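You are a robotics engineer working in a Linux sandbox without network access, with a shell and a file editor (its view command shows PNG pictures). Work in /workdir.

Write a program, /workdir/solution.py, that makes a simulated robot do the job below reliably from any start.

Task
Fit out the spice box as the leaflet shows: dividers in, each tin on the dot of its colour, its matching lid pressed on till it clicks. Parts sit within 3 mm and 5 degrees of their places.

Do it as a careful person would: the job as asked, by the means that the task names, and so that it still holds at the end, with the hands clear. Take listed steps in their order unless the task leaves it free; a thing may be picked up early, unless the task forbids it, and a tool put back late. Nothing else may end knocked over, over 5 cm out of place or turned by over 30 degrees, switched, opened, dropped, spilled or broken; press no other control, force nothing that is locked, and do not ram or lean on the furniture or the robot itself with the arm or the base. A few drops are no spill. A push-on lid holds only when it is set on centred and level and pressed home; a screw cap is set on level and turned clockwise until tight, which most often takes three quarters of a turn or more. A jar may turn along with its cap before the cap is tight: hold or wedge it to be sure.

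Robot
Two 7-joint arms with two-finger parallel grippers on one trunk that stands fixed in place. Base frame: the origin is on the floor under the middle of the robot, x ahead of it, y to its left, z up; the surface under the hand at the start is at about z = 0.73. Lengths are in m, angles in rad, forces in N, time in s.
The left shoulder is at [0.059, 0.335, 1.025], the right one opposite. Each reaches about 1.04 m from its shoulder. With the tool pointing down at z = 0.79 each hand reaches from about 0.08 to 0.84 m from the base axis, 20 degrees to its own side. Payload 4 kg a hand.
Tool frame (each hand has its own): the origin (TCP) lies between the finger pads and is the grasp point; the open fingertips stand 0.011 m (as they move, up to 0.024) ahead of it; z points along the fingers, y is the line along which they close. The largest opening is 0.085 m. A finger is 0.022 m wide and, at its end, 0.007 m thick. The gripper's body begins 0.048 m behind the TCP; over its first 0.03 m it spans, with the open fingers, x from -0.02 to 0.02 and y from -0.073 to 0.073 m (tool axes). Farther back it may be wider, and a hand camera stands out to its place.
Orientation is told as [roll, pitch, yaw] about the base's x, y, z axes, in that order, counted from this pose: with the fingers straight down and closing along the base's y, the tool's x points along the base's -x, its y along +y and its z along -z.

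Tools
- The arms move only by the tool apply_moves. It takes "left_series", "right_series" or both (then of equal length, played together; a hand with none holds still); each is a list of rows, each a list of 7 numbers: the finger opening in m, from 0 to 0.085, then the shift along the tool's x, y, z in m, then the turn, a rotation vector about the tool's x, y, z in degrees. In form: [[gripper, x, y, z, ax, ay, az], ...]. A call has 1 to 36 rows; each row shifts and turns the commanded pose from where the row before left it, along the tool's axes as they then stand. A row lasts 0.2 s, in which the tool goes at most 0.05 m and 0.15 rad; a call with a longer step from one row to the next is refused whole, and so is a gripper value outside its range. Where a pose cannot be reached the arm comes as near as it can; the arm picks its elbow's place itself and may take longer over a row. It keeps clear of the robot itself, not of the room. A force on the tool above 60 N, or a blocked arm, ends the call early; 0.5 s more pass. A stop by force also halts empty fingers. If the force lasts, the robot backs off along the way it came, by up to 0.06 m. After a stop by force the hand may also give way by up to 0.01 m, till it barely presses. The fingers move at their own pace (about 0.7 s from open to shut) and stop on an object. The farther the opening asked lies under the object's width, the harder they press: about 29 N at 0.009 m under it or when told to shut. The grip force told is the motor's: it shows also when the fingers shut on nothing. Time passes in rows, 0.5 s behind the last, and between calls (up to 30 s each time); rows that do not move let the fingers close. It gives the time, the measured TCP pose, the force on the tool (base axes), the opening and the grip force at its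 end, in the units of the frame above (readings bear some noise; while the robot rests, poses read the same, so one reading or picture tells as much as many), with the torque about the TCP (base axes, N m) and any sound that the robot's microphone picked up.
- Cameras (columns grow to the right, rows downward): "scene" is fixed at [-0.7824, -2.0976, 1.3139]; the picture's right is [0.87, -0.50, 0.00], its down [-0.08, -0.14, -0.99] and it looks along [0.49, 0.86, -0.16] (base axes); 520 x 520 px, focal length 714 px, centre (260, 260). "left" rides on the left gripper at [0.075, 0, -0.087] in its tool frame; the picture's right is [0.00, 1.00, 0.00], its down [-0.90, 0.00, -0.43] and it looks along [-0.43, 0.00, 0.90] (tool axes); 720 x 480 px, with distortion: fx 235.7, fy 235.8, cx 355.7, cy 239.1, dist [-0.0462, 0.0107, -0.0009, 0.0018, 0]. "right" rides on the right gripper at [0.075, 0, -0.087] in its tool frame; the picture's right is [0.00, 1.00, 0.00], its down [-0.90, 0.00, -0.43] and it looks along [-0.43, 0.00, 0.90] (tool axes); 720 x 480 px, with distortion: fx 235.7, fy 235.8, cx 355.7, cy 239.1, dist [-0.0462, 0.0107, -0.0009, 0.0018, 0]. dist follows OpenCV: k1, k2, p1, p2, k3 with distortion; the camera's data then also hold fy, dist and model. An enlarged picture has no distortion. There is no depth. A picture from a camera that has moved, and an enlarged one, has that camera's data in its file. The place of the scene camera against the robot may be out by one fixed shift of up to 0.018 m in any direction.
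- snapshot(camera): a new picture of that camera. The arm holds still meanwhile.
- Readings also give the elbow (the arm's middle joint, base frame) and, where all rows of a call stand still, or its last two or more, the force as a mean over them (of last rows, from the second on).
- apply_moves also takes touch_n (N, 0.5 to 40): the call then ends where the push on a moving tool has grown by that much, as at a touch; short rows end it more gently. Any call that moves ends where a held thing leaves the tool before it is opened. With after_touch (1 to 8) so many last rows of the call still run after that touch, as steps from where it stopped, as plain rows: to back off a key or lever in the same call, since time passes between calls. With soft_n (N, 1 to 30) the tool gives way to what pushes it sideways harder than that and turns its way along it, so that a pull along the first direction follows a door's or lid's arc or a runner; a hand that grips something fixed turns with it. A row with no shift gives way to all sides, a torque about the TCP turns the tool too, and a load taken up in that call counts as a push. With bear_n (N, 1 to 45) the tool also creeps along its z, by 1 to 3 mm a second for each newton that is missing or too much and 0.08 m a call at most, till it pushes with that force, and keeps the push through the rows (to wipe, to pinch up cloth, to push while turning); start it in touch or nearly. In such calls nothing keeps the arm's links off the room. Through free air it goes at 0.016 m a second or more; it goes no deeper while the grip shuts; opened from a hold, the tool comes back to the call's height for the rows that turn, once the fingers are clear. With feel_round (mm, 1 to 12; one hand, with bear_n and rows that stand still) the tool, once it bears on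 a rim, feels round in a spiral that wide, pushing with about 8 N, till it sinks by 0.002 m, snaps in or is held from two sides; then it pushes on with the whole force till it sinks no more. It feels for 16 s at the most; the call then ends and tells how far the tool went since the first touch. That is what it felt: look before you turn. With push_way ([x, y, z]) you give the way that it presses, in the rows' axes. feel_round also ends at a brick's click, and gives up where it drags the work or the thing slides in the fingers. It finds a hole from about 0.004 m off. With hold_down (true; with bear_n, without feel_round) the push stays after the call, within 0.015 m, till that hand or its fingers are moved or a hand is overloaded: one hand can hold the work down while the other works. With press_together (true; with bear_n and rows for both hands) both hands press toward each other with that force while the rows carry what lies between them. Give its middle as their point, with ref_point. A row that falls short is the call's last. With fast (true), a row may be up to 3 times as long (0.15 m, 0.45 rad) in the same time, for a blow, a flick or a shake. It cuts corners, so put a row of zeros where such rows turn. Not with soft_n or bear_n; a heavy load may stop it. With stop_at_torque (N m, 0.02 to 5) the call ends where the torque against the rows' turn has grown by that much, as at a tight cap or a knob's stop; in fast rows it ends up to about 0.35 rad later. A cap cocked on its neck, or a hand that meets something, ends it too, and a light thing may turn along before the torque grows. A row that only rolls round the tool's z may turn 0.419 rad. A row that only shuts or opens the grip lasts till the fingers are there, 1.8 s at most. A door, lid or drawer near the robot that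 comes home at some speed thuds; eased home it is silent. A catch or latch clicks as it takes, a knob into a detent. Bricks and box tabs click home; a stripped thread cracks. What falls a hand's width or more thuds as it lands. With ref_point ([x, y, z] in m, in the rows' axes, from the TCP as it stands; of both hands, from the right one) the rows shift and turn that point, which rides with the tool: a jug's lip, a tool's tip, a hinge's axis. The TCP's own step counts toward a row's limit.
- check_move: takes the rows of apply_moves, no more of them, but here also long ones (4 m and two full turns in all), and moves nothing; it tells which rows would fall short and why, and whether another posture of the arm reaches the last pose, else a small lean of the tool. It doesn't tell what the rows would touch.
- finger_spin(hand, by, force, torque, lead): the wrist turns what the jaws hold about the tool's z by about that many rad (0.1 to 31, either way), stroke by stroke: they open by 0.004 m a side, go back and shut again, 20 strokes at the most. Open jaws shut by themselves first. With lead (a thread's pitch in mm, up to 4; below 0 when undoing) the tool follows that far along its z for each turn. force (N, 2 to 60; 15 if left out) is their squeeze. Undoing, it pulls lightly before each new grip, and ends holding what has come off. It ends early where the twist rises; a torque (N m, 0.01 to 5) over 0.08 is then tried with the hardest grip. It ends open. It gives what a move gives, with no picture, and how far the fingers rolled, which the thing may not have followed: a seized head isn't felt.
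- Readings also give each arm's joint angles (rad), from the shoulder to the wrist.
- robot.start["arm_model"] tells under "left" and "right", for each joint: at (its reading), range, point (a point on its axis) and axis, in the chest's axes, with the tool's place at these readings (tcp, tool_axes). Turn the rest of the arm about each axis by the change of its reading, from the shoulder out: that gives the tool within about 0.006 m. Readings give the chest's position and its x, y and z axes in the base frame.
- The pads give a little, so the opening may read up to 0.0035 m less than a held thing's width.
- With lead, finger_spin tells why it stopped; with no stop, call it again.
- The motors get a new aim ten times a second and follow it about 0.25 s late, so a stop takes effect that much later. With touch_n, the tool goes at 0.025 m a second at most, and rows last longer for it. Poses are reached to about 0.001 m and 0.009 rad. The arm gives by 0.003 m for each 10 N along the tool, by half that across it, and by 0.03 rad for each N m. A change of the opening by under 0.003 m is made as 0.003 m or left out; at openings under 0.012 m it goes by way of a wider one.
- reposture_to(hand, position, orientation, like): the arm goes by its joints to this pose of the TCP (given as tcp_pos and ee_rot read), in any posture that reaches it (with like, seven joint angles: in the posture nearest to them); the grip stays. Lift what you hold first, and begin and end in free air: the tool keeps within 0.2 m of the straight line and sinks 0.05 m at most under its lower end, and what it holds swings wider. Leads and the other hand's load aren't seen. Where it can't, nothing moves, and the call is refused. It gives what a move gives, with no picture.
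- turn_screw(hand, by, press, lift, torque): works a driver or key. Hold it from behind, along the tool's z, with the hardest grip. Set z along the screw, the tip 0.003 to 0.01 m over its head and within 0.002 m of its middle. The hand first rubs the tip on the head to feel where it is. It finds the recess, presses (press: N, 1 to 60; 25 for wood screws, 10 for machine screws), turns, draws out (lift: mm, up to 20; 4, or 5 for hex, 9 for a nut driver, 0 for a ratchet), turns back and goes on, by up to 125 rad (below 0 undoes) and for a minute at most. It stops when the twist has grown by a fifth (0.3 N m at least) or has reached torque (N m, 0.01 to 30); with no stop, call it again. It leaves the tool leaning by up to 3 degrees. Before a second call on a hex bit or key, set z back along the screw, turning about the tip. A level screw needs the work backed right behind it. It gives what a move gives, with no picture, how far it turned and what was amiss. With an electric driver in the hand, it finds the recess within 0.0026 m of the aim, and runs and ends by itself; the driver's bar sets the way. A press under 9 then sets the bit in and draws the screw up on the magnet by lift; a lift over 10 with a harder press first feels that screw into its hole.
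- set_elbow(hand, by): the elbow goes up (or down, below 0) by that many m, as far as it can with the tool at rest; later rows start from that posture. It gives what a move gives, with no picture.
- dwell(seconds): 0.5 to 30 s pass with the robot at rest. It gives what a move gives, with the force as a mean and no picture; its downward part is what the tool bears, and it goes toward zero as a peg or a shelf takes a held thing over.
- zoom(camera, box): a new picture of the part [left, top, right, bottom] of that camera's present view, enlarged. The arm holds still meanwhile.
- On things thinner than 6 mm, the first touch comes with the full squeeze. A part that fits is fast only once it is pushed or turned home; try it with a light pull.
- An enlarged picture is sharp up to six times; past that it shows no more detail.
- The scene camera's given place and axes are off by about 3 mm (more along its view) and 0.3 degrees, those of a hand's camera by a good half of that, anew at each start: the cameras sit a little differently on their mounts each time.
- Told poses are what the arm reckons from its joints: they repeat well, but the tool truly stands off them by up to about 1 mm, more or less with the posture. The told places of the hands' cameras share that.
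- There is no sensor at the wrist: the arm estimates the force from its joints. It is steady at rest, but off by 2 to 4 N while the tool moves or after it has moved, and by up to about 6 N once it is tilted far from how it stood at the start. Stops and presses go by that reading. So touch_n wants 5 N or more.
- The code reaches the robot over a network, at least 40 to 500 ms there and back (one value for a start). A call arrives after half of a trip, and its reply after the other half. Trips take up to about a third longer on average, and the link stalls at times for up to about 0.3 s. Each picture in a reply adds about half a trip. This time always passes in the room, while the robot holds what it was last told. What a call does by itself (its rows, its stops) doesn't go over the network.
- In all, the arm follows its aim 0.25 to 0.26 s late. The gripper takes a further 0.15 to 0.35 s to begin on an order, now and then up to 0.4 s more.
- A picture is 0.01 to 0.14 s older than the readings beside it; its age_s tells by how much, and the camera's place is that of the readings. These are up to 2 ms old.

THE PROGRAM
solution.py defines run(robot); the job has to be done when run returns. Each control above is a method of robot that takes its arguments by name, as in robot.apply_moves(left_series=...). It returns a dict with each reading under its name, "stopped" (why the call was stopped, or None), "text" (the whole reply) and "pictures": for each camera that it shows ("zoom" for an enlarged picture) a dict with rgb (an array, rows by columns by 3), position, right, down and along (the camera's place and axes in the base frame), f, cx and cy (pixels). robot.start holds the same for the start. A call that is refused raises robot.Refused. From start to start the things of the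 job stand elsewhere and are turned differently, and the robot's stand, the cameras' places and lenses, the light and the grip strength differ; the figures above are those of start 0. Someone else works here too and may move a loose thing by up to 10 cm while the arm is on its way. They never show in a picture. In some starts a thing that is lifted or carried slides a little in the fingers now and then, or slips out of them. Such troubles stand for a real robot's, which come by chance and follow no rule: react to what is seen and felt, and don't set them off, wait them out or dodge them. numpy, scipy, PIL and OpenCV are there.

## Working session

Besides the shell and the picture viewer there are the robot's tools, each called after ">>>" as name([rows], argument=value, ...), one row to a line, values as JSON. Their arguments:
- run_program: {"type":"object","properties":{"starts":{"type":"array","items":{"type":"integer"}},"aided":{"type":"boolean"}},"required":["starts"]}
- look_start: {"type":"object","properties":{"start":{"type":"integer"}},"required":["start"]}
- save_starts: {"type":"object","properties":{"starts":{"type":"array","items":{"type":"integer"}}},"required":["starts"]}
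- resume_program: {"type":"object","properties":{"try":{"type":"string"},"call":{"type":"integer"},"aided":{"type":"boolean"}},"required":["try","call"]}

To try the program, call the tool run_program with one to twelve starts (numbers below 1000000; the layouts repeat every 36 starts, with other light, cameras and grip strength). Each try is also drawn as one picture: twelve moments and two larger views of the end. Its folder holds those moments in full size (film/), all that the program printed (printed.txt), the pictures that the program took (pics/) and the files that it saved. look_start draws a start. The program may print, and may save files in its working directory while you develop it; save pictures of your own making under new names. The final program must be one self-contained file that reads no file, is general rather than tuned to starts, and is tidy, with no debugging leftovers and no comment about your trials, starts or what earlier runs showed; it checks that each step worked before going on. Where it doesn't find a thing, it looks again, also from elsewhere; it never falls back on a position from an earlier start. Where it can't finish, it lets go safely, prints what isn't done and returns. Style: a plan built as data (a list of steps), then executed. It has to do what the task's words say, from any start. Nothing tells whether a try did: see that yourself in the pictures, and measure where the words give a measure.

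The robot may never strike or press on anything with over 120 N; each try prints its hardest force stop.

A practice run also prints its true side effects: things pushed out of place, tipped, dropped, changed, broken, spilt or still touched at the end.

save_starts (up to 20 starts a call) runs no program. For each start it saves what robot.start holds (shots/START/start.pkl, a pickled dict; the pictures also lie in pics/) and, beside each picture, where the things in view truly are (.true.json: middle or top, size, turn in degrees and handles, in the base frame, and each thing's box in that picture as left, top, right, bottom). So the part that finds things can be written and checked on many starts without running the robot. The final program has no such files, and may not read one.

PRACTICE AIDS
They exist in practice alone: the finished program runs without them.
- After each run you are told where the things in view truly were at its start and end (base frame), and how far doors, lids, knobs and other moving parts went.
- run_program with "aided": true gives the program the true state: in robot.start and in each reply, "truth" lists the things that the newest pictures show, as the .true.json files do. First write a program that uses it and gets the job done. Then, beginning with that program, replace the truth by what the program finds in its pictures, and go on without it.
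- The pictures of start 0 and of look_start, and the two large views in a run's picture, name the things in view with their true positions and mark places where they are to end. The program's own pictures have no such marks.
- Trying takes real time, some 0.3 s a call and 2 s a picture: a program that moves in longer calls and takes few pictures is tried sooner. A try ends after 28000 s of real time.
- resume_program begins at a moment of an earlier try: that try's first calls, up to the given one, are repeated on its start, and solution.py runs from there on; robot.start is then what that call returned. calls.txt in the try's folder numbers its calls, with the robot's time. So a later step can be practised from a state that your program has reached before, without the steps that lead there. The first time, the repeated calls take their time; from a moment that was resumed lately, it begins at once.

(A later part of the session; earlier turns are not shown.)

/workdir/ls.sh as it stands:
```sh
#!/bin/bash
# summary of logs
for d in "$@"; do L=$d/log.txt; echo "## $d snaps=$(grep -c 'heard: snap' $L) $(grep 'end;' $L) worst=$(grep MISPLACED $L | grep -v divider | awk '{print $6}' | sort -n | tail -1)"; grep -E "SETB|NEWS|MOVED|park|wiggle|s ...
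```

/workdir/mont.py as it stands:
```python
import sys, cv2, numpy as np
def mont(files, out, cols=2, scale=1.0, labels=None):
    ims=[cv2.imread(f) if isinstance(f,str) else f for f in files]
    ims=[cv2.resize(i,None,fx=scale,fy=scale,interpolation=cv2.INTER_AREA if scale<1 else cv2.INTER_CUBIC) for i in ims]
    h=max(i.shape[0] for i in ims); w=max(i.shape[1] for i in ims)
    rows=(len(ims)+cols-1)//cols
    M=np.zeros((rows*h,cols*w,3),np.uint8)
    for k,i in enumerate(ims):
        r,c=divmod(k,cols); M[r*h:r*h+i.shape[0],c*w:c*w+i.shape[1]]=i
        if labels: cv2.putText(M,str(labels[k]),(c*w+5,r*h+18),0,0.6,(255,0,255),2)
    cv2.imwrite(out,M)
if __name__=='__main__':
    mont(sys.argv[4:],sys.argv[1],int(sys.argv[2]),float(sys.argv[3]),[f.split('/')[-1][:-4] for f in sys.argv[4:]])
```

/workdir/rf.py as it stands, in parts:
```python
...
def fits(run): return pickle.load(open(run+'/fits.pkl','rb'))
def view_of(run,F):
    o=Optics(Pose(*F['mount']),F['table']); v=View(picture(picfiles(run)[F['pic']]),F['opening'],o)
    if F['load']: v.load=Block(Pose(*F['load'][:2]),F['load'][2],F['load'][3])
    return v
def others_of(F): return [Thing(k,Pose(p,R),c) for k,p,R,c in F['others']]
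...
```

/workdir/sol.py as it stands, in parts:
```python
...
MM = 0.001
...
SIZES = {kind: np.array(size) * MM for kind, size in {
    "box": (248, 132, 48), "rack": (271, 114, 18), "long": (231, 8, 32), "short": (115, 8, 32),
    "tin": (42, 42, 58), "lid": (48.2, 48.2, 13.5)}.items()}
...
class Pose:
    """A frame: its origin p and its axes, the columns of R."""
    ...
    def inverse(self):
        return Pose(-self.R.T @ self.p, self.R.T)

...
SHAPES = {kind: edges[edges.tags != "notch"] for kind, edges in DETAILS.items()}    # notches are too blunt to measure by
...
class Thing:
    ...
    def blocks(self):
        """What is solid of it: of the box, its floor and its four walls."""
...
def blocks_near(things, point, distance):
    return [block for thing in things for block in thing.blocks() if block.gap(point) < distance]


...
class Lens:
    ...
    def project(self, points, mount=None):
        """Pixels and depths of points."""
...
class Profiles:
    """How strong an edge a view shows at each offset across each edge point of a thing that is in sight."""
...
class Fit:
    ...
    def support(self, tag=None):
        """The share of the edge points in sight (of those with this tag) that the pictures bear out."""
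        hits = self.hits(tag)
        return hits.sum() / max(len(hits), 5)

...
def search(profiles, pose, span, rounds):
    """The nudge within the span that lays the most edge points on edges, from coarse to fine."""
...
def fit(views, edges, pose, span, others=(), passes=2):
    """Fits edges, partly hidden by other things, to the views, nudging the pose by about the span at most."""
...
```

```bash
cd /workdir; N=30 W=220 ./ls.sh runs/026_start*
```

```text
## runs/026_start14 snaps=8 [696 865s] end; real 542 pics 165 worst=1.65
[70 108s]    wiggle 0.0015
[106 148s]    wiggle 0.0015
[142 187s]    wiggle 0.0015
[178 226s]    wiggle 0.0015
[557 688s] SETBACK Lost the white tin is not where it was
## runs/026_start15 snaps=8 [880 1244s] end; real 720 pics 200 worst=3.25
[68 118s]    wiggle 0.0015
[104 168s]    wiggle 0.0015
[140 215s]    wiggle 0.0015
[177 267s]    wiggle 0.0015
[215 320s] SETBACK Setback the fingers met something on their way down to the green tin
[220 326s]       TRUE MOVED green tin [0.408, 0.428, 0.759]->[0.443, 0.39, 0.759] tilt 0 yaw -122.0->-127.0
[220 326s] SETBACK Lost the green tin is not where it was
[310 471s]    shift yellow tin
[324 492s]    shift yellow tin
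[344 519s]    shift yellow tin
[361 543s]       TRUE MOVED yellow tin [0.617, 0.359, 0.775]->[0.617, 0.357, 0.775] tilt 0 yaw 39.0->39.0
[361 543s]    shift yellow tin
[376 566s] SETBACK Setback the yellow tin does not stay on its dot
[379 569s]       TRUE MOVED yellow tin [0.617, 0.357, 0.775]->[0.617, 0.359, 0.775] tilt 0 yaw 39.0->38.0
[379 569s]    shift yellow tin
[393 589s]    shift yellow tin
[408 609s]    shift yellow tin
[426 631s]    shift yellow tin
[439 650s] SETBACK Setback the yellow tin does not stay on its dot
[442 652s]    shift yellow tin
[781 1114s]       TRUE MOVED white tin [0.562, 0.298, 0.775]->[0.564, 0.297, 0.775] tilt 0 yaw -99.0->-99.0
[812 1157s]    shift black lid
[829 1178s]       TRUE MOVED black tin [0.561, 0.356, 0.775]->[0.559, 0.355, 0.775] tilt 0 yaw -58.0->-58.0
## runs/026_start18 snaps=8 [994 1290s] end; real 810 pics 219 worst=2.11
[54 103s]    park long divider
[54 103s]    hand_over long divider
[64 126s]    park long divider
[87 167s] SETBACK Setback the long divider has slid in the fingers
[90 171s]    park long divider
[121 211s]    wiggle 0.0015
[159 256s]    wiggle 0.0015
[167 264s] SETBACK Setback the short divider does not go into its place
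[170 268s]    park short divider
[181 291s]       TRUE MOVED spice box [0.613, 0.405, 0.754]->[0.611, 0.406, 0.754] tilt 0 yaw -90.0->-89.0
[203 314s]    wiggle 0.0015
[239 357s]    wiggle 0.0015
[275 402s]    wiggle 0.0015
[283 411s] SETBACK Setback the short divider does not go into its place
[286 415s]    park short divider
[289 423s]    NEWS apply_moves ['stopped in row 12 (left hand): the held thing left the tool; the commanded pose is now the measured one']
[289 423s] SETBACK Lost the short divider could not be set down
[358 529s]    wiggle 0.0015
[408 584s] SETBACK Setback the green tin has slid in the fingers
[411 588s]    park green tin
[688 912s]    shift yellow lid
[705 931s]       TRUE MOVED yellow tin [0.638, 0.437, 0.775]->[0.64, 0.436, 0.775] tilt 0 yaw 27.0->28.0
[705 931s]       TRUE MOVED yellow lid [0.638, 0.437, 0.801]->[0.64, 0.436, 0.801] tilt 0 yaw 91.0->91.0
[795 1035s] SETBACK Setback the white lid has slid in the fingers
[798 1038s]    park white lid
[804 1052s] SETBACK Lost the white lid has to be gripped another way
[871 1139s]    shift white lid
[955 1245s]    shift orange lid
## runs/026_start3 snaps=8 [703 950s] end; real 562 pics 160 worst=2.52
[67 107s]    wiggle 0.0015
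[106 161s]    wiggle 0.0015
[142 207s]    wiggle 0.0015
[178 254s]    wiggle 0.0015
[298 412s] SETBACK Setback the purple tin has slid in the fingers
[301 416s]    park purple tin
[558 759s]    shift purple lid
[609 825s]    shift white lid
[624 847s]       TRUE MOVED white tin [0.427, 0.325, 0.775]->[0.425, 0.322, 0.775] tilt 0 yaw 46.0->46.0
## runs/026_start7 snaps=8 [723 987s] end; real 613 pics 175 worst=1.43
[67 107s]    wiggle 0.0015
[103 152s]    wiggle 0.0015
[139 196s]    wiggle 0.0015
[170 242s] SETBACK Setback the short divider has slid in the fingers
[173 246s]    park short divider
[206 293s]    wiggle 0.0015
[410 551s] SETBACK Lost the blue lid is not where it was
## runs/026_start9 snaps=8 [704 1077s] end; real 609 pics 157 worst=2.09
[68 125s]    wiggle 0.0015
[104 178s]    wiggle 0.0015
[140 231s]    wiggle 0.0015
[176 283s]    wiggle 0.0015
[396 606s] SETBACK Setback the blue lid has slid in the fingers
[399 611s]    park blue lid
[472 723s]    shift green lid
```

```bash
cd /workdir; sed -n '/== yellow tin/,/== red tin/p' runs/026_start15/log.txt | grep -E "fit|MISP" | cut -c1-170 | head -40; cat rf.py
```

```text
[290 444s]    fit locate tin pic78 d=[-0.65 -0.29  0.  ] r=[0. 0. 0.] sup=1.00 top=1.00 end=0.00 n=184
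[293 448s]    fit locate tin pic79 d=[-0.33  0.02  0.  ] r=[0. 0. 0.] sup=1.00 top=1.00 end=0.00 n=192
[295 451s]    fit take tin pic80 d=[ 0.08 -0.02 -0.01] r=[ 0.   -0.14 -0.  ] sup=0.99 top=0.99 end=0.00 n=192
[300 457s]    fit locate box pic81 d=[ 0.43 -0.02  0.  ] r=[0.   0.   0.04] sup=0.95 top=0.97 end=0.88 n=297
[310 471s]    fit locate box pic83 d=[-0.16  0.2   0.  ] r=[ 0.    0.   -0.02] sup=0.97 top=0.97 end=0.93 n=351
[310 471s]    fit locate tin pic83 d=[-2.37  0.13  0.  ] r=[0. 0. 0.] sup=0.74 top=0.74 end=0.00 n=170
[310 471s]    MISPLACED yellow tin 2.38 [-1.58  1.77  0.  ]
[313 476s]    fit locate tin pic84 d=[ 2.27 -0.74  0.  ] r=[0. 0. 0.] sup=1.00 top=1.00 end=0.00 n=177
[316 481s]    fit locate tin pic85 d=[-0.19 -0.23  0.  ] r=[0. 0. 0.] sup=1.00 top=1.00 end=0.00 n=173
[324 492s]    fit locate box pic86 d=[0.02 0.06 0.  ] r=[ 0.  0. -0.] sup=0.96 top=0.98 end=0.96 n=375
[324 492s]    fit locate tin pic86 d=[-0.68  2.81  0.  ] r=[0. 0. 0.] sup=0.69 top=0.72 end=0.00 n=170
[324 492s]    MISPLACED yellow tin 2.89 [1.5  2.46 0.  ]
[327 497s]    fit locate tin pic87 d=[ 0.68 -1.72  0.  ] r=[0. 0. 0.] sup=1.00 top=1.00 end=0.00 n=175
[330 502s]    fit locate tin pic88 d=[ 0.11 -0.39  0.  ] r=[0. 0. 0.] sup=1.00 top=1.00 end=0.00 n=172
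[344 519s]    fit locate box pic89 d=[ 0.23 -0.13  0.  ] r=[ 0.    0.   -0.02] sup=0.97 top=0.96 end=0.97 n=356
[344 519s]    fit locate tin pic89 d=[-3.11  0.16  0.  ] r=[0. 0. 0.] sup=0.77 top=0.76 end=0.00 n=168
[344 519s]    MISPLACED yellow tin 3.12 [-2.09  2.31  0.  ]
[347 524s]    fit locate tin pic90 d=[ 2.18 -0.68  0.  ] r=[0. 0. 0.] sup=1.00 top=1.00 end=0.00 n=178
[351 530s]    fit locate tin pic91 d=[-0.43 -0.38  0.  ] r=[0. 0. 0.] sup=1.00 top=1.00 end=0.00 n=173
[361 543s]    fit locate box pic92 d=[-0.18  0.21  0.  ] r=[ 0.    0.   -0.02] sup=0.95 top=0.96 end=0.93 n=377
[361 543s]    fit locate tin pic92 d=[-0.3   3.18  0.  ] r=[0. 0. 0.] sup=0.76 top=0.76 end=0.00 n=169
[361 543s]    MISPLACED yellow tin 3.19 [2.04 2.46 0.  ]
[364 548s]    fit locate tin pic93 d=[ 1.55 -1.61  0.  ] r=[0. 0. 0.] sup=1.00 top=1.00 end=0.00 n=177
[368 554s]    fit locate tin pic94 d=[-0.01 -0.42  0.  ] r=[0. 0. 0.] sup=1.00 top=1.00 end=0.00 n=174
[379 569s]    fit locate box pic95 d=[ 0.05 -0.32  0.  ] r=[0.   0.   0.04] sup=0.96 top=0.96 end=0.89 n=368
[379 569s]    fit locate tin pic95 d=[-2.49  0.27  0.  ] r=[0. 0. 0.] sup=0.72 top=0.74 end=0.00 n=170
[379 569s]    MISPLACED yellow tin 2.50 [-1.57  1.95  0.  ]
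[382 573s]    fit locate tin pic96 d=[ 1.85 -0.34  0.  ] r=[0. 0. 0.] sup=1.00 top=1.00 end=0.00 n=176
[385 578s]    fit locate tin pic97 d=[ 0.23 -0.47  0.  ] r=[0. 0. 0.] sup=1.00 top=1.00 end=0.00 n=172
[393 589s]    fit locate box pic98 d=[-0.16  0.28  0.  ] r=[ 0.    0.   -0.05] sup=0.96 top=0.97 end=0.96 n=377
[393 589s]    fit locate tin pic98 d=[-1.07  1.89  0.  ] r=[0. 0. 0.] sup=0.77 top=0.76 end=0.00 n=171
[393 589s]    MISPLACED yellow tin 2.17 [0.58 2.09 0.  ]
[396 591s]    fit locate tin pic99 d=[ 0.64 -2.09  0.  ] r=[0. 0. 0.] sup=1.00 top=1.00 end=0.00 n=175
[399 596s]    fit locate tin pic100 d=[ 0.44 -0.44  0.  ] r=[0. 0. 0.] sup=1.00 top=1.00 end=0.00 n=172
[408 609s]    fit locate box pic101 d=[ 0.11 -0.34  0.  ] r=[0.   0.   0.02] sup=0.95 top=0.96 end=0.97 n=375
[408 609s]    fit locate tin pic101 d=[-1.84  2.67  0.  ] r=[0. 0. 0.] sup=0.73 top=0.72 end=0.00 n=169
[408 609s]    MISPLACED yellow tin 3.25 [0.59 3.2  0.  ]
[411 611s]    fit locate tin pic102 d=[ 0.46 -2.16  0.  ] r=[0. 0. 0.] sup=1.00 top=1.00 end=0.00 n=173
[414 615s]    fit locate tin pic103 d=[-0.33 -0.18  0.  ] r=[0. 0. 0.] sup=1.00 top=1.00 end=0.00 n=171
[426 631s]    fit locate box pic104 d=[-0.15  0.21  0.  ] r=[ 0.  0. -0.] sup=0.96 top=0.96 end=0.97 n=376
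# replay helper: python3 rf.py RUNDIR out.png pic[:k] ...
import sys,glob,json,pickle,os
os.environ['OMP_NUM_THREADS']='1'
import numpy as np,cv2
from sol import *
from mont import mont
np.set_printoptions(precision=2,suppress=True,linewidth=200)
def picfiles(run): return [f for f in sorted(glob.glob(run+'/pics/*.png'),key=lambda f:(int(os.path.basename(f).split('_')[0]),f)) if not os.path.basename(f).startswith('000_')]
def picture(f):
    d=json.load(open(f[:-4]+'.json')); d={k:(np.array(v) if isinstance(v,list) else v) for k,v in d.items()}
    d['rgb']=cv2.imread(f)[...,::-1].copy(); return d
def fits(run): return pickle.load(open(run+'/fits.pkl','rb'))
def view_of(run,F):
    o=Optics(Pose(*F['mount']),F['table']); v=View(picture(picfiles(run)[F['pic']]),F['opening'],o)
    if F['load']: v.load=Block(Pose(*F['load'][:2]),F['load'][2],F['load'][3])
    return v
def others_of(F): return [Thing(k,Pose(p,R),c) for k,p,R,c in F['others']]
def draw(im,v,edges,pose,col,blocks=()):
    pr=Profiles(v,edges,pose,MM,blocks)
    for u in pr.pixels: cv2.circle(im,(int(u[0]*16),int(u[1]*16)),24,col,-1,cv2.LINE_AA,4)
if __name__=='__main__':
    run=sys.argv[1]; FF=fits(run); ims=[]
    for a in sys.argv[3:]:
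        n,*k=map(int,a.split(':')); F=[f for f in FF if f['pic']==n][k[0] if k else -1]
        v=view_of(run,F); im=v.data['rgb'][...,::-1].copy(); bl=[b for t in others_of(F) for b in t.blocks()]
        draw(im,v,SHAPES[F['kind']],Pose(*F['pose']),(255,0,255),bl); draw(im,v,SHAPES[F['kind']],Pose(*F['out']),(0,255,0),bl); ims.append(im)
    mont(ims,sys.argv[2],2 if len(ims)<5 else 3,1.0 if len(ims)<5 else 0.8,sys.argv[3:])
```

```bash
cd /workdir; awk '/^\[1[3-9][0-9] |^\[2[0-9][0-9] /' runs/026_start18/log.txt | grep -v "TRUE held" | cut -c1-190 | sed -n '1,34p'; grep -A12 -B14 "283 411s. SETB" runs/026_start18/log.txt | cut -c1-190
```

```text
[130 223s]    grip 16 -> 16.0
[133 226s]    fit locate box pic33 d=[-0.25 -0.06  0.  ] r=[0.   0.   0.02] sup=0.98 top=0.95 end=0.98 n=380
[133 226s]    fit locate long pic33 d=[0.86 0.13 0.  ] r=[0.   0.   0.11] sup=1.00 top=1.00 end=1.00 n=100
[133 226s]    MISPLACED long divider 0.87 [-0.86 -0.13  0.  ]
[133 226s] == short divider
[135 232s]    unwind left [-0.42  0.73 -0.68  1.18  0.45  1.37  1.34] -> [-0.53  0.19 -0.13  1.74  0.03  1.22 -0.13]
[136 232s]    choice left 36 cost 0.5 at [474.3  384.02 769.47] ang [-122.72    0.      0.  ] open 24 [-0.53  0.19 -0.13  1.74  0.03  1.22 -0.13]
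[138 234s]    fit locate short pic34 d=[ 0.72 -0.51  0.  ] r=[0.   0.   0.02] sup=0.92 top=1.00 end=0.69 n=62
[139 235s]    settle n=1 err=0.81 dz=6.7
[140 238s]    lower to 769 left=0.8 went=60.9 drift=[0.1 0. ] F=[-0.3 -0.1  3.5] w=24.2/24.0
[141 238s]    fit locate short pic35 d=[-0.35 -0.19  0.  ] r=[ 0.    0.   -0.08] sup=0.99 top=0.98 end=1.00 n=62
[142 240s]    grip -4 -> 8.2
[143 240s]    fit take short pic36 d=[-0.1  -0.22 -0.23] r=[-0.   -0.06  0.  ] sup=1.00 top=1.00 end=1.00 n=41
[146 242s]    choice left 1 cost 2.7 at [591.81 462.83 786.3 ] ang [-179.67    0.     -0.17] open 16 [-0.17  0.48 -0.05  1.86  0.02  0.8  -0.89]
[148 245s]    fit locate box pic37 d=[-0.14 -0.43  0.  ] r=[0.   0.   0.04] sup=1.00 top=1.00 end=1.00 n=500
[150 247s]    marks 7 1.00 pic 38
[150 247s]    fit set_in short pic38 d=[ 0.35 -0.2   0.37] r=[ 0.   -0.   -0.08] sup=1.00 top=1.00 end=1.00 n=42
[150 247s]    fit locate box pic38 d=[0.38 0.23 0.  ] r=[ 0.    0.   -0.02] sup=1.00 top=1.00 end=1.00 n=383
[158 255s]    settle n=8 err=0.44 dz=0.9
[159 256s]    lower to 817 left=1.0 went=1.4 drift=[-0.5  0.1] F=[ 0.9 -0.7  0.5] w=8.2/0.0
[159 256s]    wiggle 0.0015
[167 264s]    lower to 782 left=17.9 went=14.3 drift=[-0.2  0.5] F=[2.1 0.9 2.2] w=8.2/0.0
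[167 264s] SETBACK Setback the short divider does not go into its place
[170 268s] == short divider
[170 268s]    park short divider
[171 268s]    choice left 2 cost 1.5 at [451.82 420.18 770.3 ] ang [112.58   0.    -0.17] open 16 [-0.41  0.69 -0.29  1.31  0.2   1.18  0.1 ]
[173 277s]    lower to 765 left=7.0 went=70.0 drift=[-0.4  0.9] F=[-0.3 -1.9  0.5] w=8.2/0.0
[174 279s]    grip 16 -> 16.0
[176 281s]    put_down True 0
[178 287s]    unwind left [-0.73  0.39 -0.69  1.74  0.27  1.12  1.13] -> [-0.55  0.19 -0.16  1.74  0.03  1.22 -0.14]
[179 287s]    choice left 36 cost 1.2 at [451.58 420.33 769.48] ang [112.5  -0.   -0. ] open 24 [-0.55  0.19 -0.16  1.74  0.03  1.22 -0.14]
[181 291s]       TRUE MOVED spice box [0.613, 0.405, 0.754]->[0.611, 0.406, 0.754] tilt 0 yaw -90.0->-89.0
[181 291s]    fit locate short pic39 d=[-1.95 -0.4   0.  ] r=[ 0.    0.   -0.12] sup=1.00 top=1.00 end=1.00 n=62
[183 293s]    settle n=2 err=0.71 dz=5.9
[258 384s]    grip -4 -> 8.2
[259 384s]       TRUE held short divider off(tool) [ 0.86 -0.84  0.5 ] tilt 0/0.1 yaw -94.0/85.7
[259 384s]    fit take short pic53 d=[-0.1  -0.15 -0.22] r=[-0.    0.01 -0.  ] sup=1.00 top=1.00 end=1.00 n=43
[262 386s]    choice left 1 cost 5.0 at [580.59 347.77 783.65] ang [-179.55    0.     30.14] open 16 [-0.18  1.21  0.56  0.53 -0.04  1.23 -1.16]
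[264 392s]       TRUE held short divider off(tool) [-1.7  -1.74  0.36] tilt 4/0.3 yaw -179.0/0.5
[264 392s]    fit locate box pic54 d=[0.57 0.   0.  ] r=[ 0.    0.   -0.11] sup=1.00 top=1.00 end=1.00 n=477
[266 394s]       TRUE held short divider off(tool) [-1.66 -0.92  1.37] tilt 4/0.3 yaw -179.0/0.5
[266 394s]    marks 15 0.64 pic 55
[266 394s]    fit set_in short pic55 d=[ 0.1  -0.23 -0.24] r=[ 0.   -0.   -0.04] sup=0.79 top=0.89 end=0.60 n=43
[266 394s]    fit locate box pic55 d=[0.36 0.15 0.  ] r=[ 0.  0. -0.] sup=1.00 top=1.00 end=1.00 n=296
[274 402s]    settle n=8 err=0.51 dz=-1.5
[275 402s]    lower to 814 left=-0.1 went=0.1 drift=[ 0.  -0.1] F=[-1.8 -3.8  2.9] w=8.2/0.0
[275 402s]    wiggle 0.0015
[283 411s]    lower to 780 left=18.1 went=13.9 drift=[-0.1 -0.4] F=[ 1.3 -2.2 -1.6] w=8.2/0.0
[283 411s] SETBACK Setback the short divider does not go into its place
[286 415s] == short divider
[286 415s]    park short divider
[287 415s]    choice left 2 cost 2.7 at [479.8  328.6  767.65] ang [-89.96   0.    30.14] open 16 [-0.39  0.41 -0.46  2.    0.65  0.28 -0.57]
[289 423s]    NEWS apply_moves ['stopped in row 12 (left hand): the held thing left the tool; the commanded pose is now the measured one']
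[289 423s]    lower to 763 left=41.6 went=35.1 drift=[-0.5 -0.2] F=[-1.1 -0.9  1.6] w=0.0/0.0
[289 423s] SETBACK Lost the short divider could not be set down
[292 426s] survey from pic 56
[322 457s]    fit <genexpr> box pic70 d=[-0.48  1.47 -0.3 ] r=[0.   0.   0.18] sup=0.95 top=0.93 end=0.98 n=429
[322 457s] found True 17 box [611.27 406.79 754.  ] rpy[  0.     0.   -89.61] mount [-0.12 -1.42 -0.78] rpy[-0.04  0.15  0.07] table [4.93 0.39 0.06]
[322 457s]     redl(514,227) grel(648,222) blul(378,147) purl(653,135) oral(595,31) yell(535,114) blal(742,28) whil(742,110) blut(654,607) orat(631,781) blat(457,766) gret(563,585) redt(483,
      cand lid [514. 227. 737.] [0.8  0.95 0.87 0.05 0.42]
      cand lid [648. 222. 737.] [0.8  0.94 0.83 0.02 0.41]
```

```bash
cd /workdir; python3 - <<'P'
from rf import *
run='runs/026_start15'; FF=fits(run); ims=[]
for n in (83,84,86,87):
    F=[f for f in FF if f['pic']==n][-1]; v=view_of(run,F); im=v.data['rgb'][...,::-1].copy()
    px,_=v.project(Pose(*F['out'])(np.array([[0,0,.029]]))); c=px[0].astype(int)
    s=int(0.045*v.data['f']/np.linalg.norm(v.eye-F['out'][0]))
    M=np.array([[400/(2*s),0,-(c[0]-s)*400/(2*s)],[0,400/(2*s),-(c[1]-s)*400/(2*s)]]); im2=cv2.warpAffine(im,M,(400,400),flags=cv2.INTER_CUBIC)
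    bl=[b for t in others_of(F) for b in t.blocks()]
    for pose,col in((F['pose'],(255,0,255)),(F['out'],(0,255,0))):
        pr=Profiles(v,SHAPES['tin'],Pose(*pose),MM,bl)
        for u in pr.pixels[::3]:
            u=M@[*u,1]; cv2.circle(im2,(int(u[0]*16),int(u[1]*16)),16,col,-1,cv2.LINE_AA,4)
    ims.append(im2)
cv2.imwrite('view/a.png',np.hstack(ims))
P
```

```text
(no output)
```

View /workdir/view/a.png

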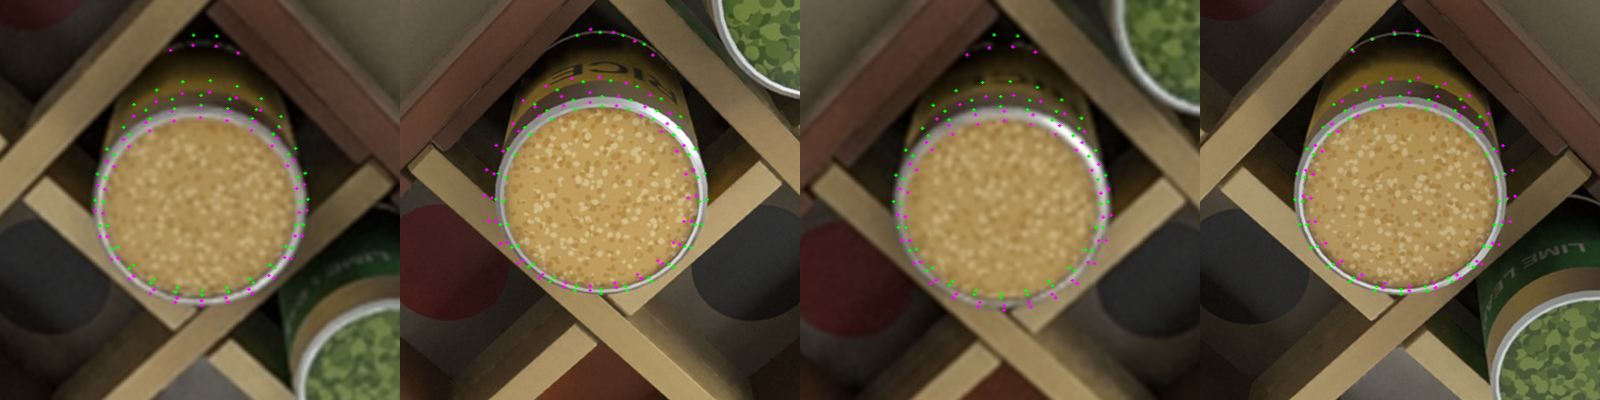

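```bash
cd /workdir; grep -h "MISPLACED long" runs/02[3-6]*/log.txt | awk '{print $7,$8,$9}' | tr '\n' ';'; echo; grep -h "   marks" runs/026*/log.txt | awk '{print $4,$5}' | awk '$2<0.97' | sort -k2 -n | tr '\n' ';'; echo;  grep -h "   marks" runs/026*/log.txt | wc -l; grep -h "MISPLACED short" runs/026*/log.txt | cut -d'[' -f3 | tr '\n' ';'; echo; grep -B8 "557 688s. SETB" runs/026_start14/log.txt | cut -c1-180; grep -A22 "557 688s. SETB" runs/026_start14/log.txt | grep -v cand| cut -c1-180; python3 rf.py runs/026_start18 view/a.png 53 55:0
```

```text
[-0.58 -0.52 0.;[-0.96 0.21 0.;[-0.93 0.16 0.;[1.33 0.28 0.;[-1.21 0.27 0.;[-1.29 -0.12 0.;[-0.93 0.17 0.;[-0.23 0.32 0.;[ 1.14 -0.26;[1.3 0.14 0.;[-0.86 -0.13 0.;[-0.41 0.29 0.;[-1.33 -0.24 0.;[-0.32 0.31 0.;
72 0.09;34 0.11;127 0.24;43 0.25;11 0.45;120 0.46;15 0.64;37 0.65;50 0.74;68 0.78;35 0.79;34 0.85;36 0.86;72 0.89;9 0.89;118 0.92;75 0.92;75 0.92;76 0.92;119 0.93;55 0.93;67 0.93;68 0.93;71 0.93;109 0.94;72 0.94;86 0.94;112 0.95;110 0.96;113 0.96;113 0.96;118 0.96;56 0.96;70 0.96;71 0.96;73 0.96;
128
-0.08  1.02  0.  ];-0.13  0.9   0.  ];0.13 0.96 0.  ]; 0.26 -0.99  0.  ];-0.16 -1.29  0.  ]; 0.2  -0.65  0.  ];-0.16 -1.1   0.  ]; 0.2  -1.15  0.  ]; 0.2  -0.89  0.  ];-0.23 -0.78  0.  ]; 0.18 -1.35  0.  ]; 0.18 -1.24  0.  ];-0.18 -0.9   0.  ];-0.38 -0.19  0.  ];0.29 0.51 0.  ]; 0.3  -1.16  0.  ];-0.06 -1.13  0.  ];-0.03 -1.29 -0.  ];
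[548 677s]    settle n=1 err=0.38 dz=5.5
[549 680s]    lower to 753 left=-1.2 went=61.7 drift=[-0.2  0.2] F=[-1.1 -0.2 -0.5] w=64.5/64.2
[550 680s]    fit locate lid pic124 d=[0.09 0.   0.  ] r=[0. 0. 0.] sup=0.94 top=1.00 end=0.00 n=120
[551 682s]    grip 36 -> 48.4
[552 682s]    fit take lid pic125 d=[-0.32 -0.03  0.58] r=[-0.   -0.54  0.  ] sup=0.97 top=1.00 end=0.00 n=120
[555 684s]    choice left 3 cost 2.9 at [407.33 444.39 817.97] ang [-144.59   -0.     -0.29] open 56 [ 0.58  0.64 -0.48  1.73  0.37  0.87 -0.45]
[557 688s]    fit locate box pic126 d=[0.4 0.6 0. ] r=[0.   0.   0.04] sup=0.96 top=0.96 end=0.97 n=135
[557 688s]    fit locate tin pic126 d=[-0.24  0.08  0.  ] r=[0. 0. 0.] sup=0.48 top=0.52 end=0.00 n=145
[557 688s] SETBACK Lost the white tin is not where it was
[557 688s] SETBACK Lost the white tin is not where it was
[558 689s] survey from pic 127
[588 720s]    fit <genexpr> box pic141 d=[ 0.9   0.23 -0.8 ] r=[ 0.    0.   -0.07] sup=0.96 top=0.95 end=0.97 n=139
[588 720s] found True 2 box [430.93 409.78 754.  ] rpy[  0.     0.   170.41] mount [-2.46 -0.13 -2.68] rpy[0.01 0.03 0.02] table [4.92 0.39 0.09]
[588 720s]     oral(554,58) blal(407,183)
[588 720s] == white lid
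[589 720s]    choice left 3 cost 7.2 at [406.9  443.15 817.97] ang [125.41  -0.    -0.29] open 56 [ 0.61  1.06  0.1   0.58 -0.1   0.95 -2.13]
[591 740s]    fit locate box pic142 d=[ 0.42 -0.79  0.  ] r=[0.   0.   0.04] sup=0.99 top=0.99 end=1.00 n=130
[591 740s]    fit locate tin pic142 d=[-0.73  0.42  0.  ] r=[0. 0. 0.] sup=0.60 top=0.59 end=0.00 n=142
[593 742s]    marks 69 0.99 pic 143
[600 749s]    settle n=7 err=0.44 dz=-1.1
[601 751s]    lower to 814 left=4.1 went=11.8 drift=[-0.1  0.6] F=[-1.3  2.6 -0.1] w=48.4/36.2
[602 752s]    grip 56 -> 56.4
[606 758s]    settle n=1 err=0.95 dz=6.7
[607 760s]    lower to 829 left=3.3 went=11.4 drift=[-0.2 -0.1] F=[-2.7  2.3  0.7] w=0.0/0.0
[608 761s]       press tip [407.22 443.54 807.89] F [-2.5  1.3  6.8]
[609 762s]       press tip [407.27 443.61 807.49] F [-3.7  2.1 16.3]
[610 763s]    NEWS apply_moves ['heard: snap']
[610 763s]       press tip [407.24 443.35 806.59] F [-4.   1.8 22.9]
[613 766s]    fit locate box pic144 d=[-0.1 -0.   0. ] r=[0.   0.   0.03] sup=0.98 top=0.98 end=0.97 n=153
[613 766s]    fit locate lid pic144 d=[ 0.14 -0.06  0.  ] r=[0. 0. 0.] sup=0.80 top=0.94 end=0.00 n=112
```

View /workdir/view/a.png

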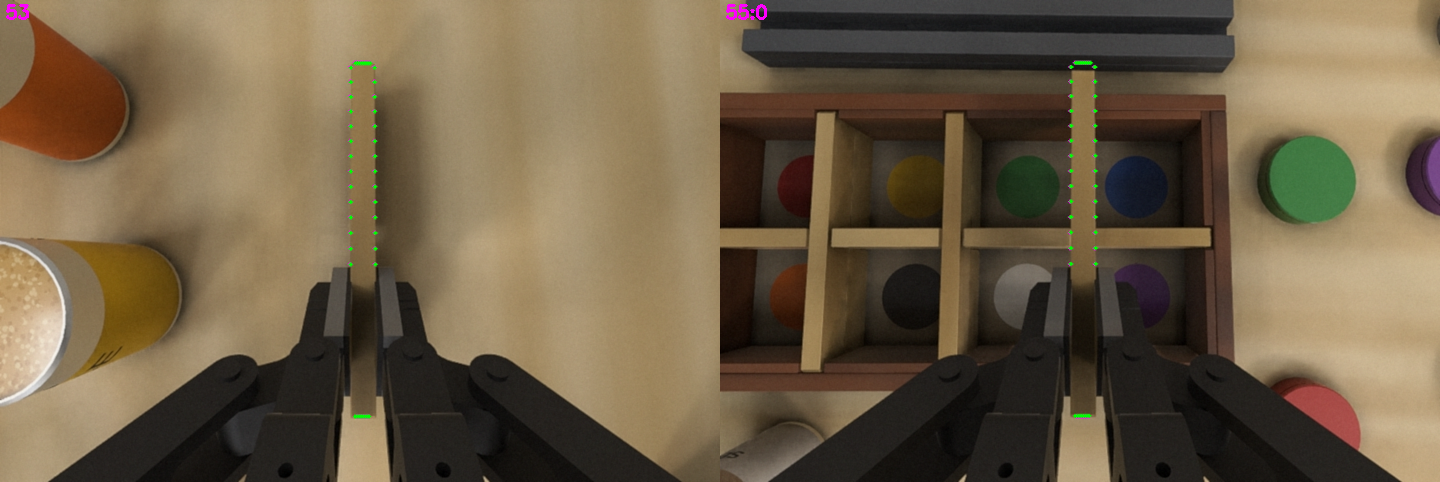

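```bash
cd /workdir; cat > crop.py <<'P'
from rf import *
def crop(run,F,pt,half=0.012,size=300,edges=None):
    v=view_of(run,F); im=v.data['rgb'][...,::-1].copy()
    w=Pose(*F['out'])(np.array(pt)); c=v.project(w[None])[0][0]
    s=half*v.data['f']/v.project(w[None])[1][0]; k=size/(2*s)
    M=np.array([[k,0,-(c[0]-s)*k],[0,k,-(c[1]-s)*k]]); im2=cv2.warpAffine(im,M,(size,size),flags=cv2.INTER_CUBIC)
    bl=[b for t in others_of(F) for b in t.blocks()]
    for pose,col in((F['pose'],(255,0,255)),(F['out'],(0,255,0))):
        pr=Profiles(v,edges or SHAPES[F['kind']],Pose(*pose),MM,bl)
        for u in pr.pixels:
            u=M@[*u,1]; cv2.circle(im2,(int(u[0]*16),int(u[1]*16)),16,col,-1,cv2.LINE_AA,4)
    return im2
P
python3 - <<'P'
from crop import *
rows=[]
for run,kind in (('runs/026_start18','long'),('runs/026_start9','short')):
    FF=[f for f in fits(run) if f['who']=='locate' and f['kind']==kind and abs(f['pose'][0][2]-.762)<.002]
    F=FF[0]; L=SIZES[kind][0]/2
    rows.append(np.hstack([crop(run,F,(x,0,.016)) for x in ((-L,-.058,0,.058,L) if kind=='long' else (-L,L))]+([crop(run,FF[1],(x,0,.016)) for x in (-L,0,L)] if kind=='short' else [])))
cv2.imwrite('view/a.png',np.vstack(rows))
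P
```

```text
(no output)
```

View /workdir/view/a.png

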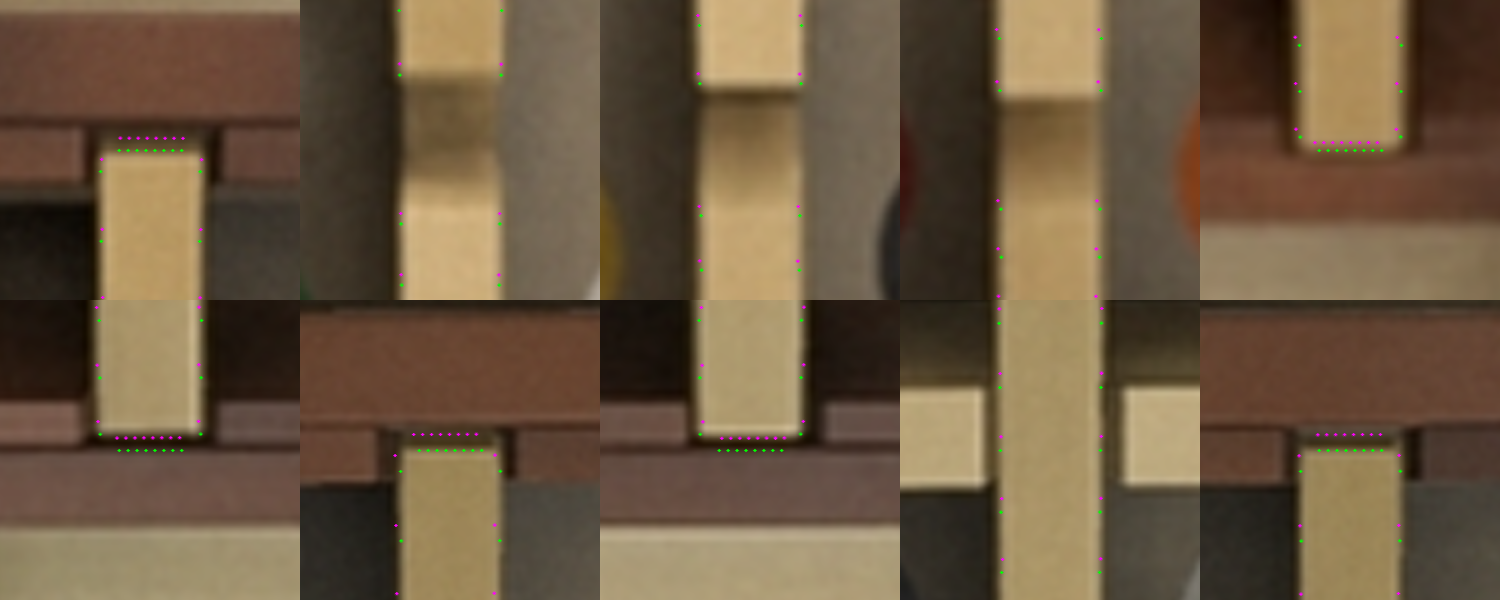

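```bash
cd /workdir; for d in runs/026*; do awk -v d=$d '/== /{cur=$4" "$5} /fit locate/{match($0,/sup=[0-9.]+/); s=substr($0,RSTART+4,4); if (s<0.72) print d,cur,$5,$6,s}' $d/log.txt; done | cut -c10- | tr '\n' ';'; python3 - <<'P'
from crop import *
ims=[]
for run,n in (('runs/026_start14',126),('runs/026_start14',142)):
    F=[f for f in fits(run) if f['pic']==n][-1]; ims.append(crop(run,F,(0,0,.029),.04,400))
    print(view_of(run,F).data['f'])
FF=[f for f in fits('runs/026_start14') if f['kind']=='tin' and f['who']=='locate']
for F in FF:
    v=view_of('runs/026_start14',F); r=fit([v],SHAPES['tin'],Pose(*F['out']),(0.0005,0.0005,0,0,0,0),others_of(F))
    if r.support()<.8 and len(ims)<4: ims.append(crop('runs/026_start14',F,(0,0,.029),.04,400))
cv2.imwrite('view/a.png',np.hstack(ims))
P
```

```text
start14 blue tin tin pic50 0.64;start14 green tin tin pic56 0.63;start14 yellow tin tin pic62 0.67;start14 white tin tin pic80 0.59;start14 blue lid tin pic96 0.55;start14 green lid tin pic102 0.68;start14 yellow lid tin pic108 0.67;start14 white lid tin pic126 0.48;start14 white lid tin pic142 0.60;start14 black lid tin pic148 0.60;start15 blue tin tin pic50 0.68;start15 green tin tin pic52 0.11;start15 yellow tin tin pic86 0.69;start15 yellow tin tin pic107 0.64;start15 white tin tin pic128 0.59;start15 blue lid tin pic144 0.68;start15 white lid tin pic174 0.61;start18 blue tin tin pic86 0.59;start18 white tin tin pic121 0.52;start18 blue lid tin pic137 0.67;start18 yellow lid tin pic149 0.69;start18 white lid tin pic170 0.60;start18 white lid tin pic190 0.60;start3 white tin tin pic85 0.57;start3 blue lid tin pic101 0.66;start3 white lid tin pic134 0.56;start7 white tin tin pic85 0.66;start7 blue lid lid pic99 0.02;start7 blue lid tin pic122 0.68;start7 white lid tin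 pic152 0.62;start9 blue tin tin pic50 0.65;start9 white tin tin pic80 0.56;start9 blue lid tin pic101 0.54;319.5
320.1
```

View /workdir/view/a.png

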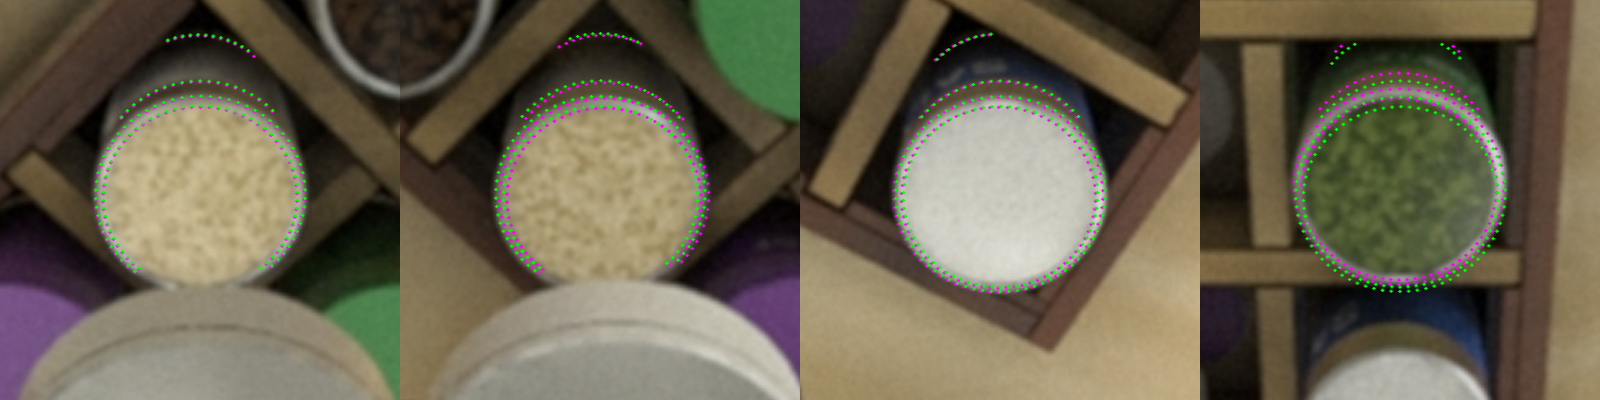

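```bash
cd /workdir; cat > t31.py <<'P'
from crop import *
import sol
for run,n in (('runs/026_start15',83),('runs/026_start15',86),('runs/026_start14',56),('runs/026_start14',62)):
    F=[f for f in fits(run) if f['pic']==n][-1]; v=view_of(run,F); P=Pose(*F['pose']); O=others_of(F); bl=blocks_near(O,P.p,.15)
    print(run,n,v.data['f'])
    for passes in (0,1,2,3):
        r=fit([v],SHAPES['tin'],P,F['span'],O,passes); print('  passes',passes,(P.inverse()@r.pose).p*1000,f'{r.support():.2f}', 'strength',np.mean([np.interp(0,p.offsets,s) for p in r.profiles for s in p.strength]).round(3))
    span=np.array(F['span']); pr=[Profiles(v,SHAPES['tin'],P,np.linalg.norm(span[:3]),bl)]
    for rounds in (1,2,3,4,5,6): print('   rounds',rounds,(P.inverse()@search(pr,P,span,rounds)).p*1000)
P
python3 t31.py
```

```text
runs/026_start15 83 351.8
  passes 0 [ 0.08 -0.21  0.  ] 0.85 strength 0.735
  passes 1 [-2.53 -0.1   0.  ] 0.73 strength 0.755
  passes 2 [-2.27  0.23  0.  ] 0.72 strength 0.754
  passes 3 [-2.37  0.13  0.  ] 0.74 strength 0.756
   rounds 1 [-0.24  0.3   0.  ]
   rounds 2 [-2.46  0.03  0.  ]
   rounds 3 [-2.46 -0.08  0.  ]
   rounds 4 [-2.46 -0.12  0.  ]
   rounds 5 [-2.47 -0.11  0.  ]
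   rounds 6 [-2.46 -0.1   0.  ]
runs/026_start15 86 309.7
  passes 0 [-0.21  0.75  0.  ] 0.64 strength 0.703
  passes 1 [-0.73  2.82  0.  ] 0.71 strength 0.741
  passes 2 [-0.63  2.84  0.  ] 0.69 strength 0.742
  passes 3 [-0.68  2.81  0.  ] 0.69 strength 0.741
   rounds 1 [-0.42  2.44  0.  ]
   rounds 2 [-0.75  2.91  0.  ]
   rounds 3 [-0.62  2.87  0.  ]
   rounds 4 [-0.46  2.83  0.  ]
   rounds 5 [-0.48  2.85  0.  ]
   rounds 6 [-0.62  2.88  0.  ]
runs/026_start14 56 312.9
  passes 0 [0.03 0.05 0.  ] 0.69 strength 0.746
  passes 1 [1.57 0.15 0.  ] 0.64 strength 0.748
  passes 2 [1.64 0.25 0.  ] 0.63 strength 0.745
  passes 3 [1.63 0.24 0.  ] 0.63 strength 0.745
   rounds 1 [0.69 0.19 0.  ]
   rounds 2 [1.2  0.16 0.  ]
   rounds 3 [1.16 0.12 0.  ]
   rounds 4 [1.16 0.02 0.  ]
   rounds 5 [1.15 0.05 0.  ]
   rounds 6 [1.15 0.05 0.  ]
runs/026_start14 62 306.6
  passes 0 [0.72 0.38 0.  ] 0.66 strength 0.762
  passes 1 [0.78 0.53 0.  ] 0.67 strength 0.762
  passes 2 [0.78 0.53 0.  ] 0.67 strength 0.762
  passes 3 [0.79 0.56 0.  ] 0.67 strength 0.762
   rounds 1 [1.59 0.31 0.  ]
   rounds 2 [1.27 0.61 0.  ]
   rounds 3 [1.03 0.16 0.  ]
   rounds 4 [1.04 0.15 0.  ]
   rounds 5 [1.03 0.15 0.  ]
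   rounds 6 [1.03 0.15 0.  ]
```

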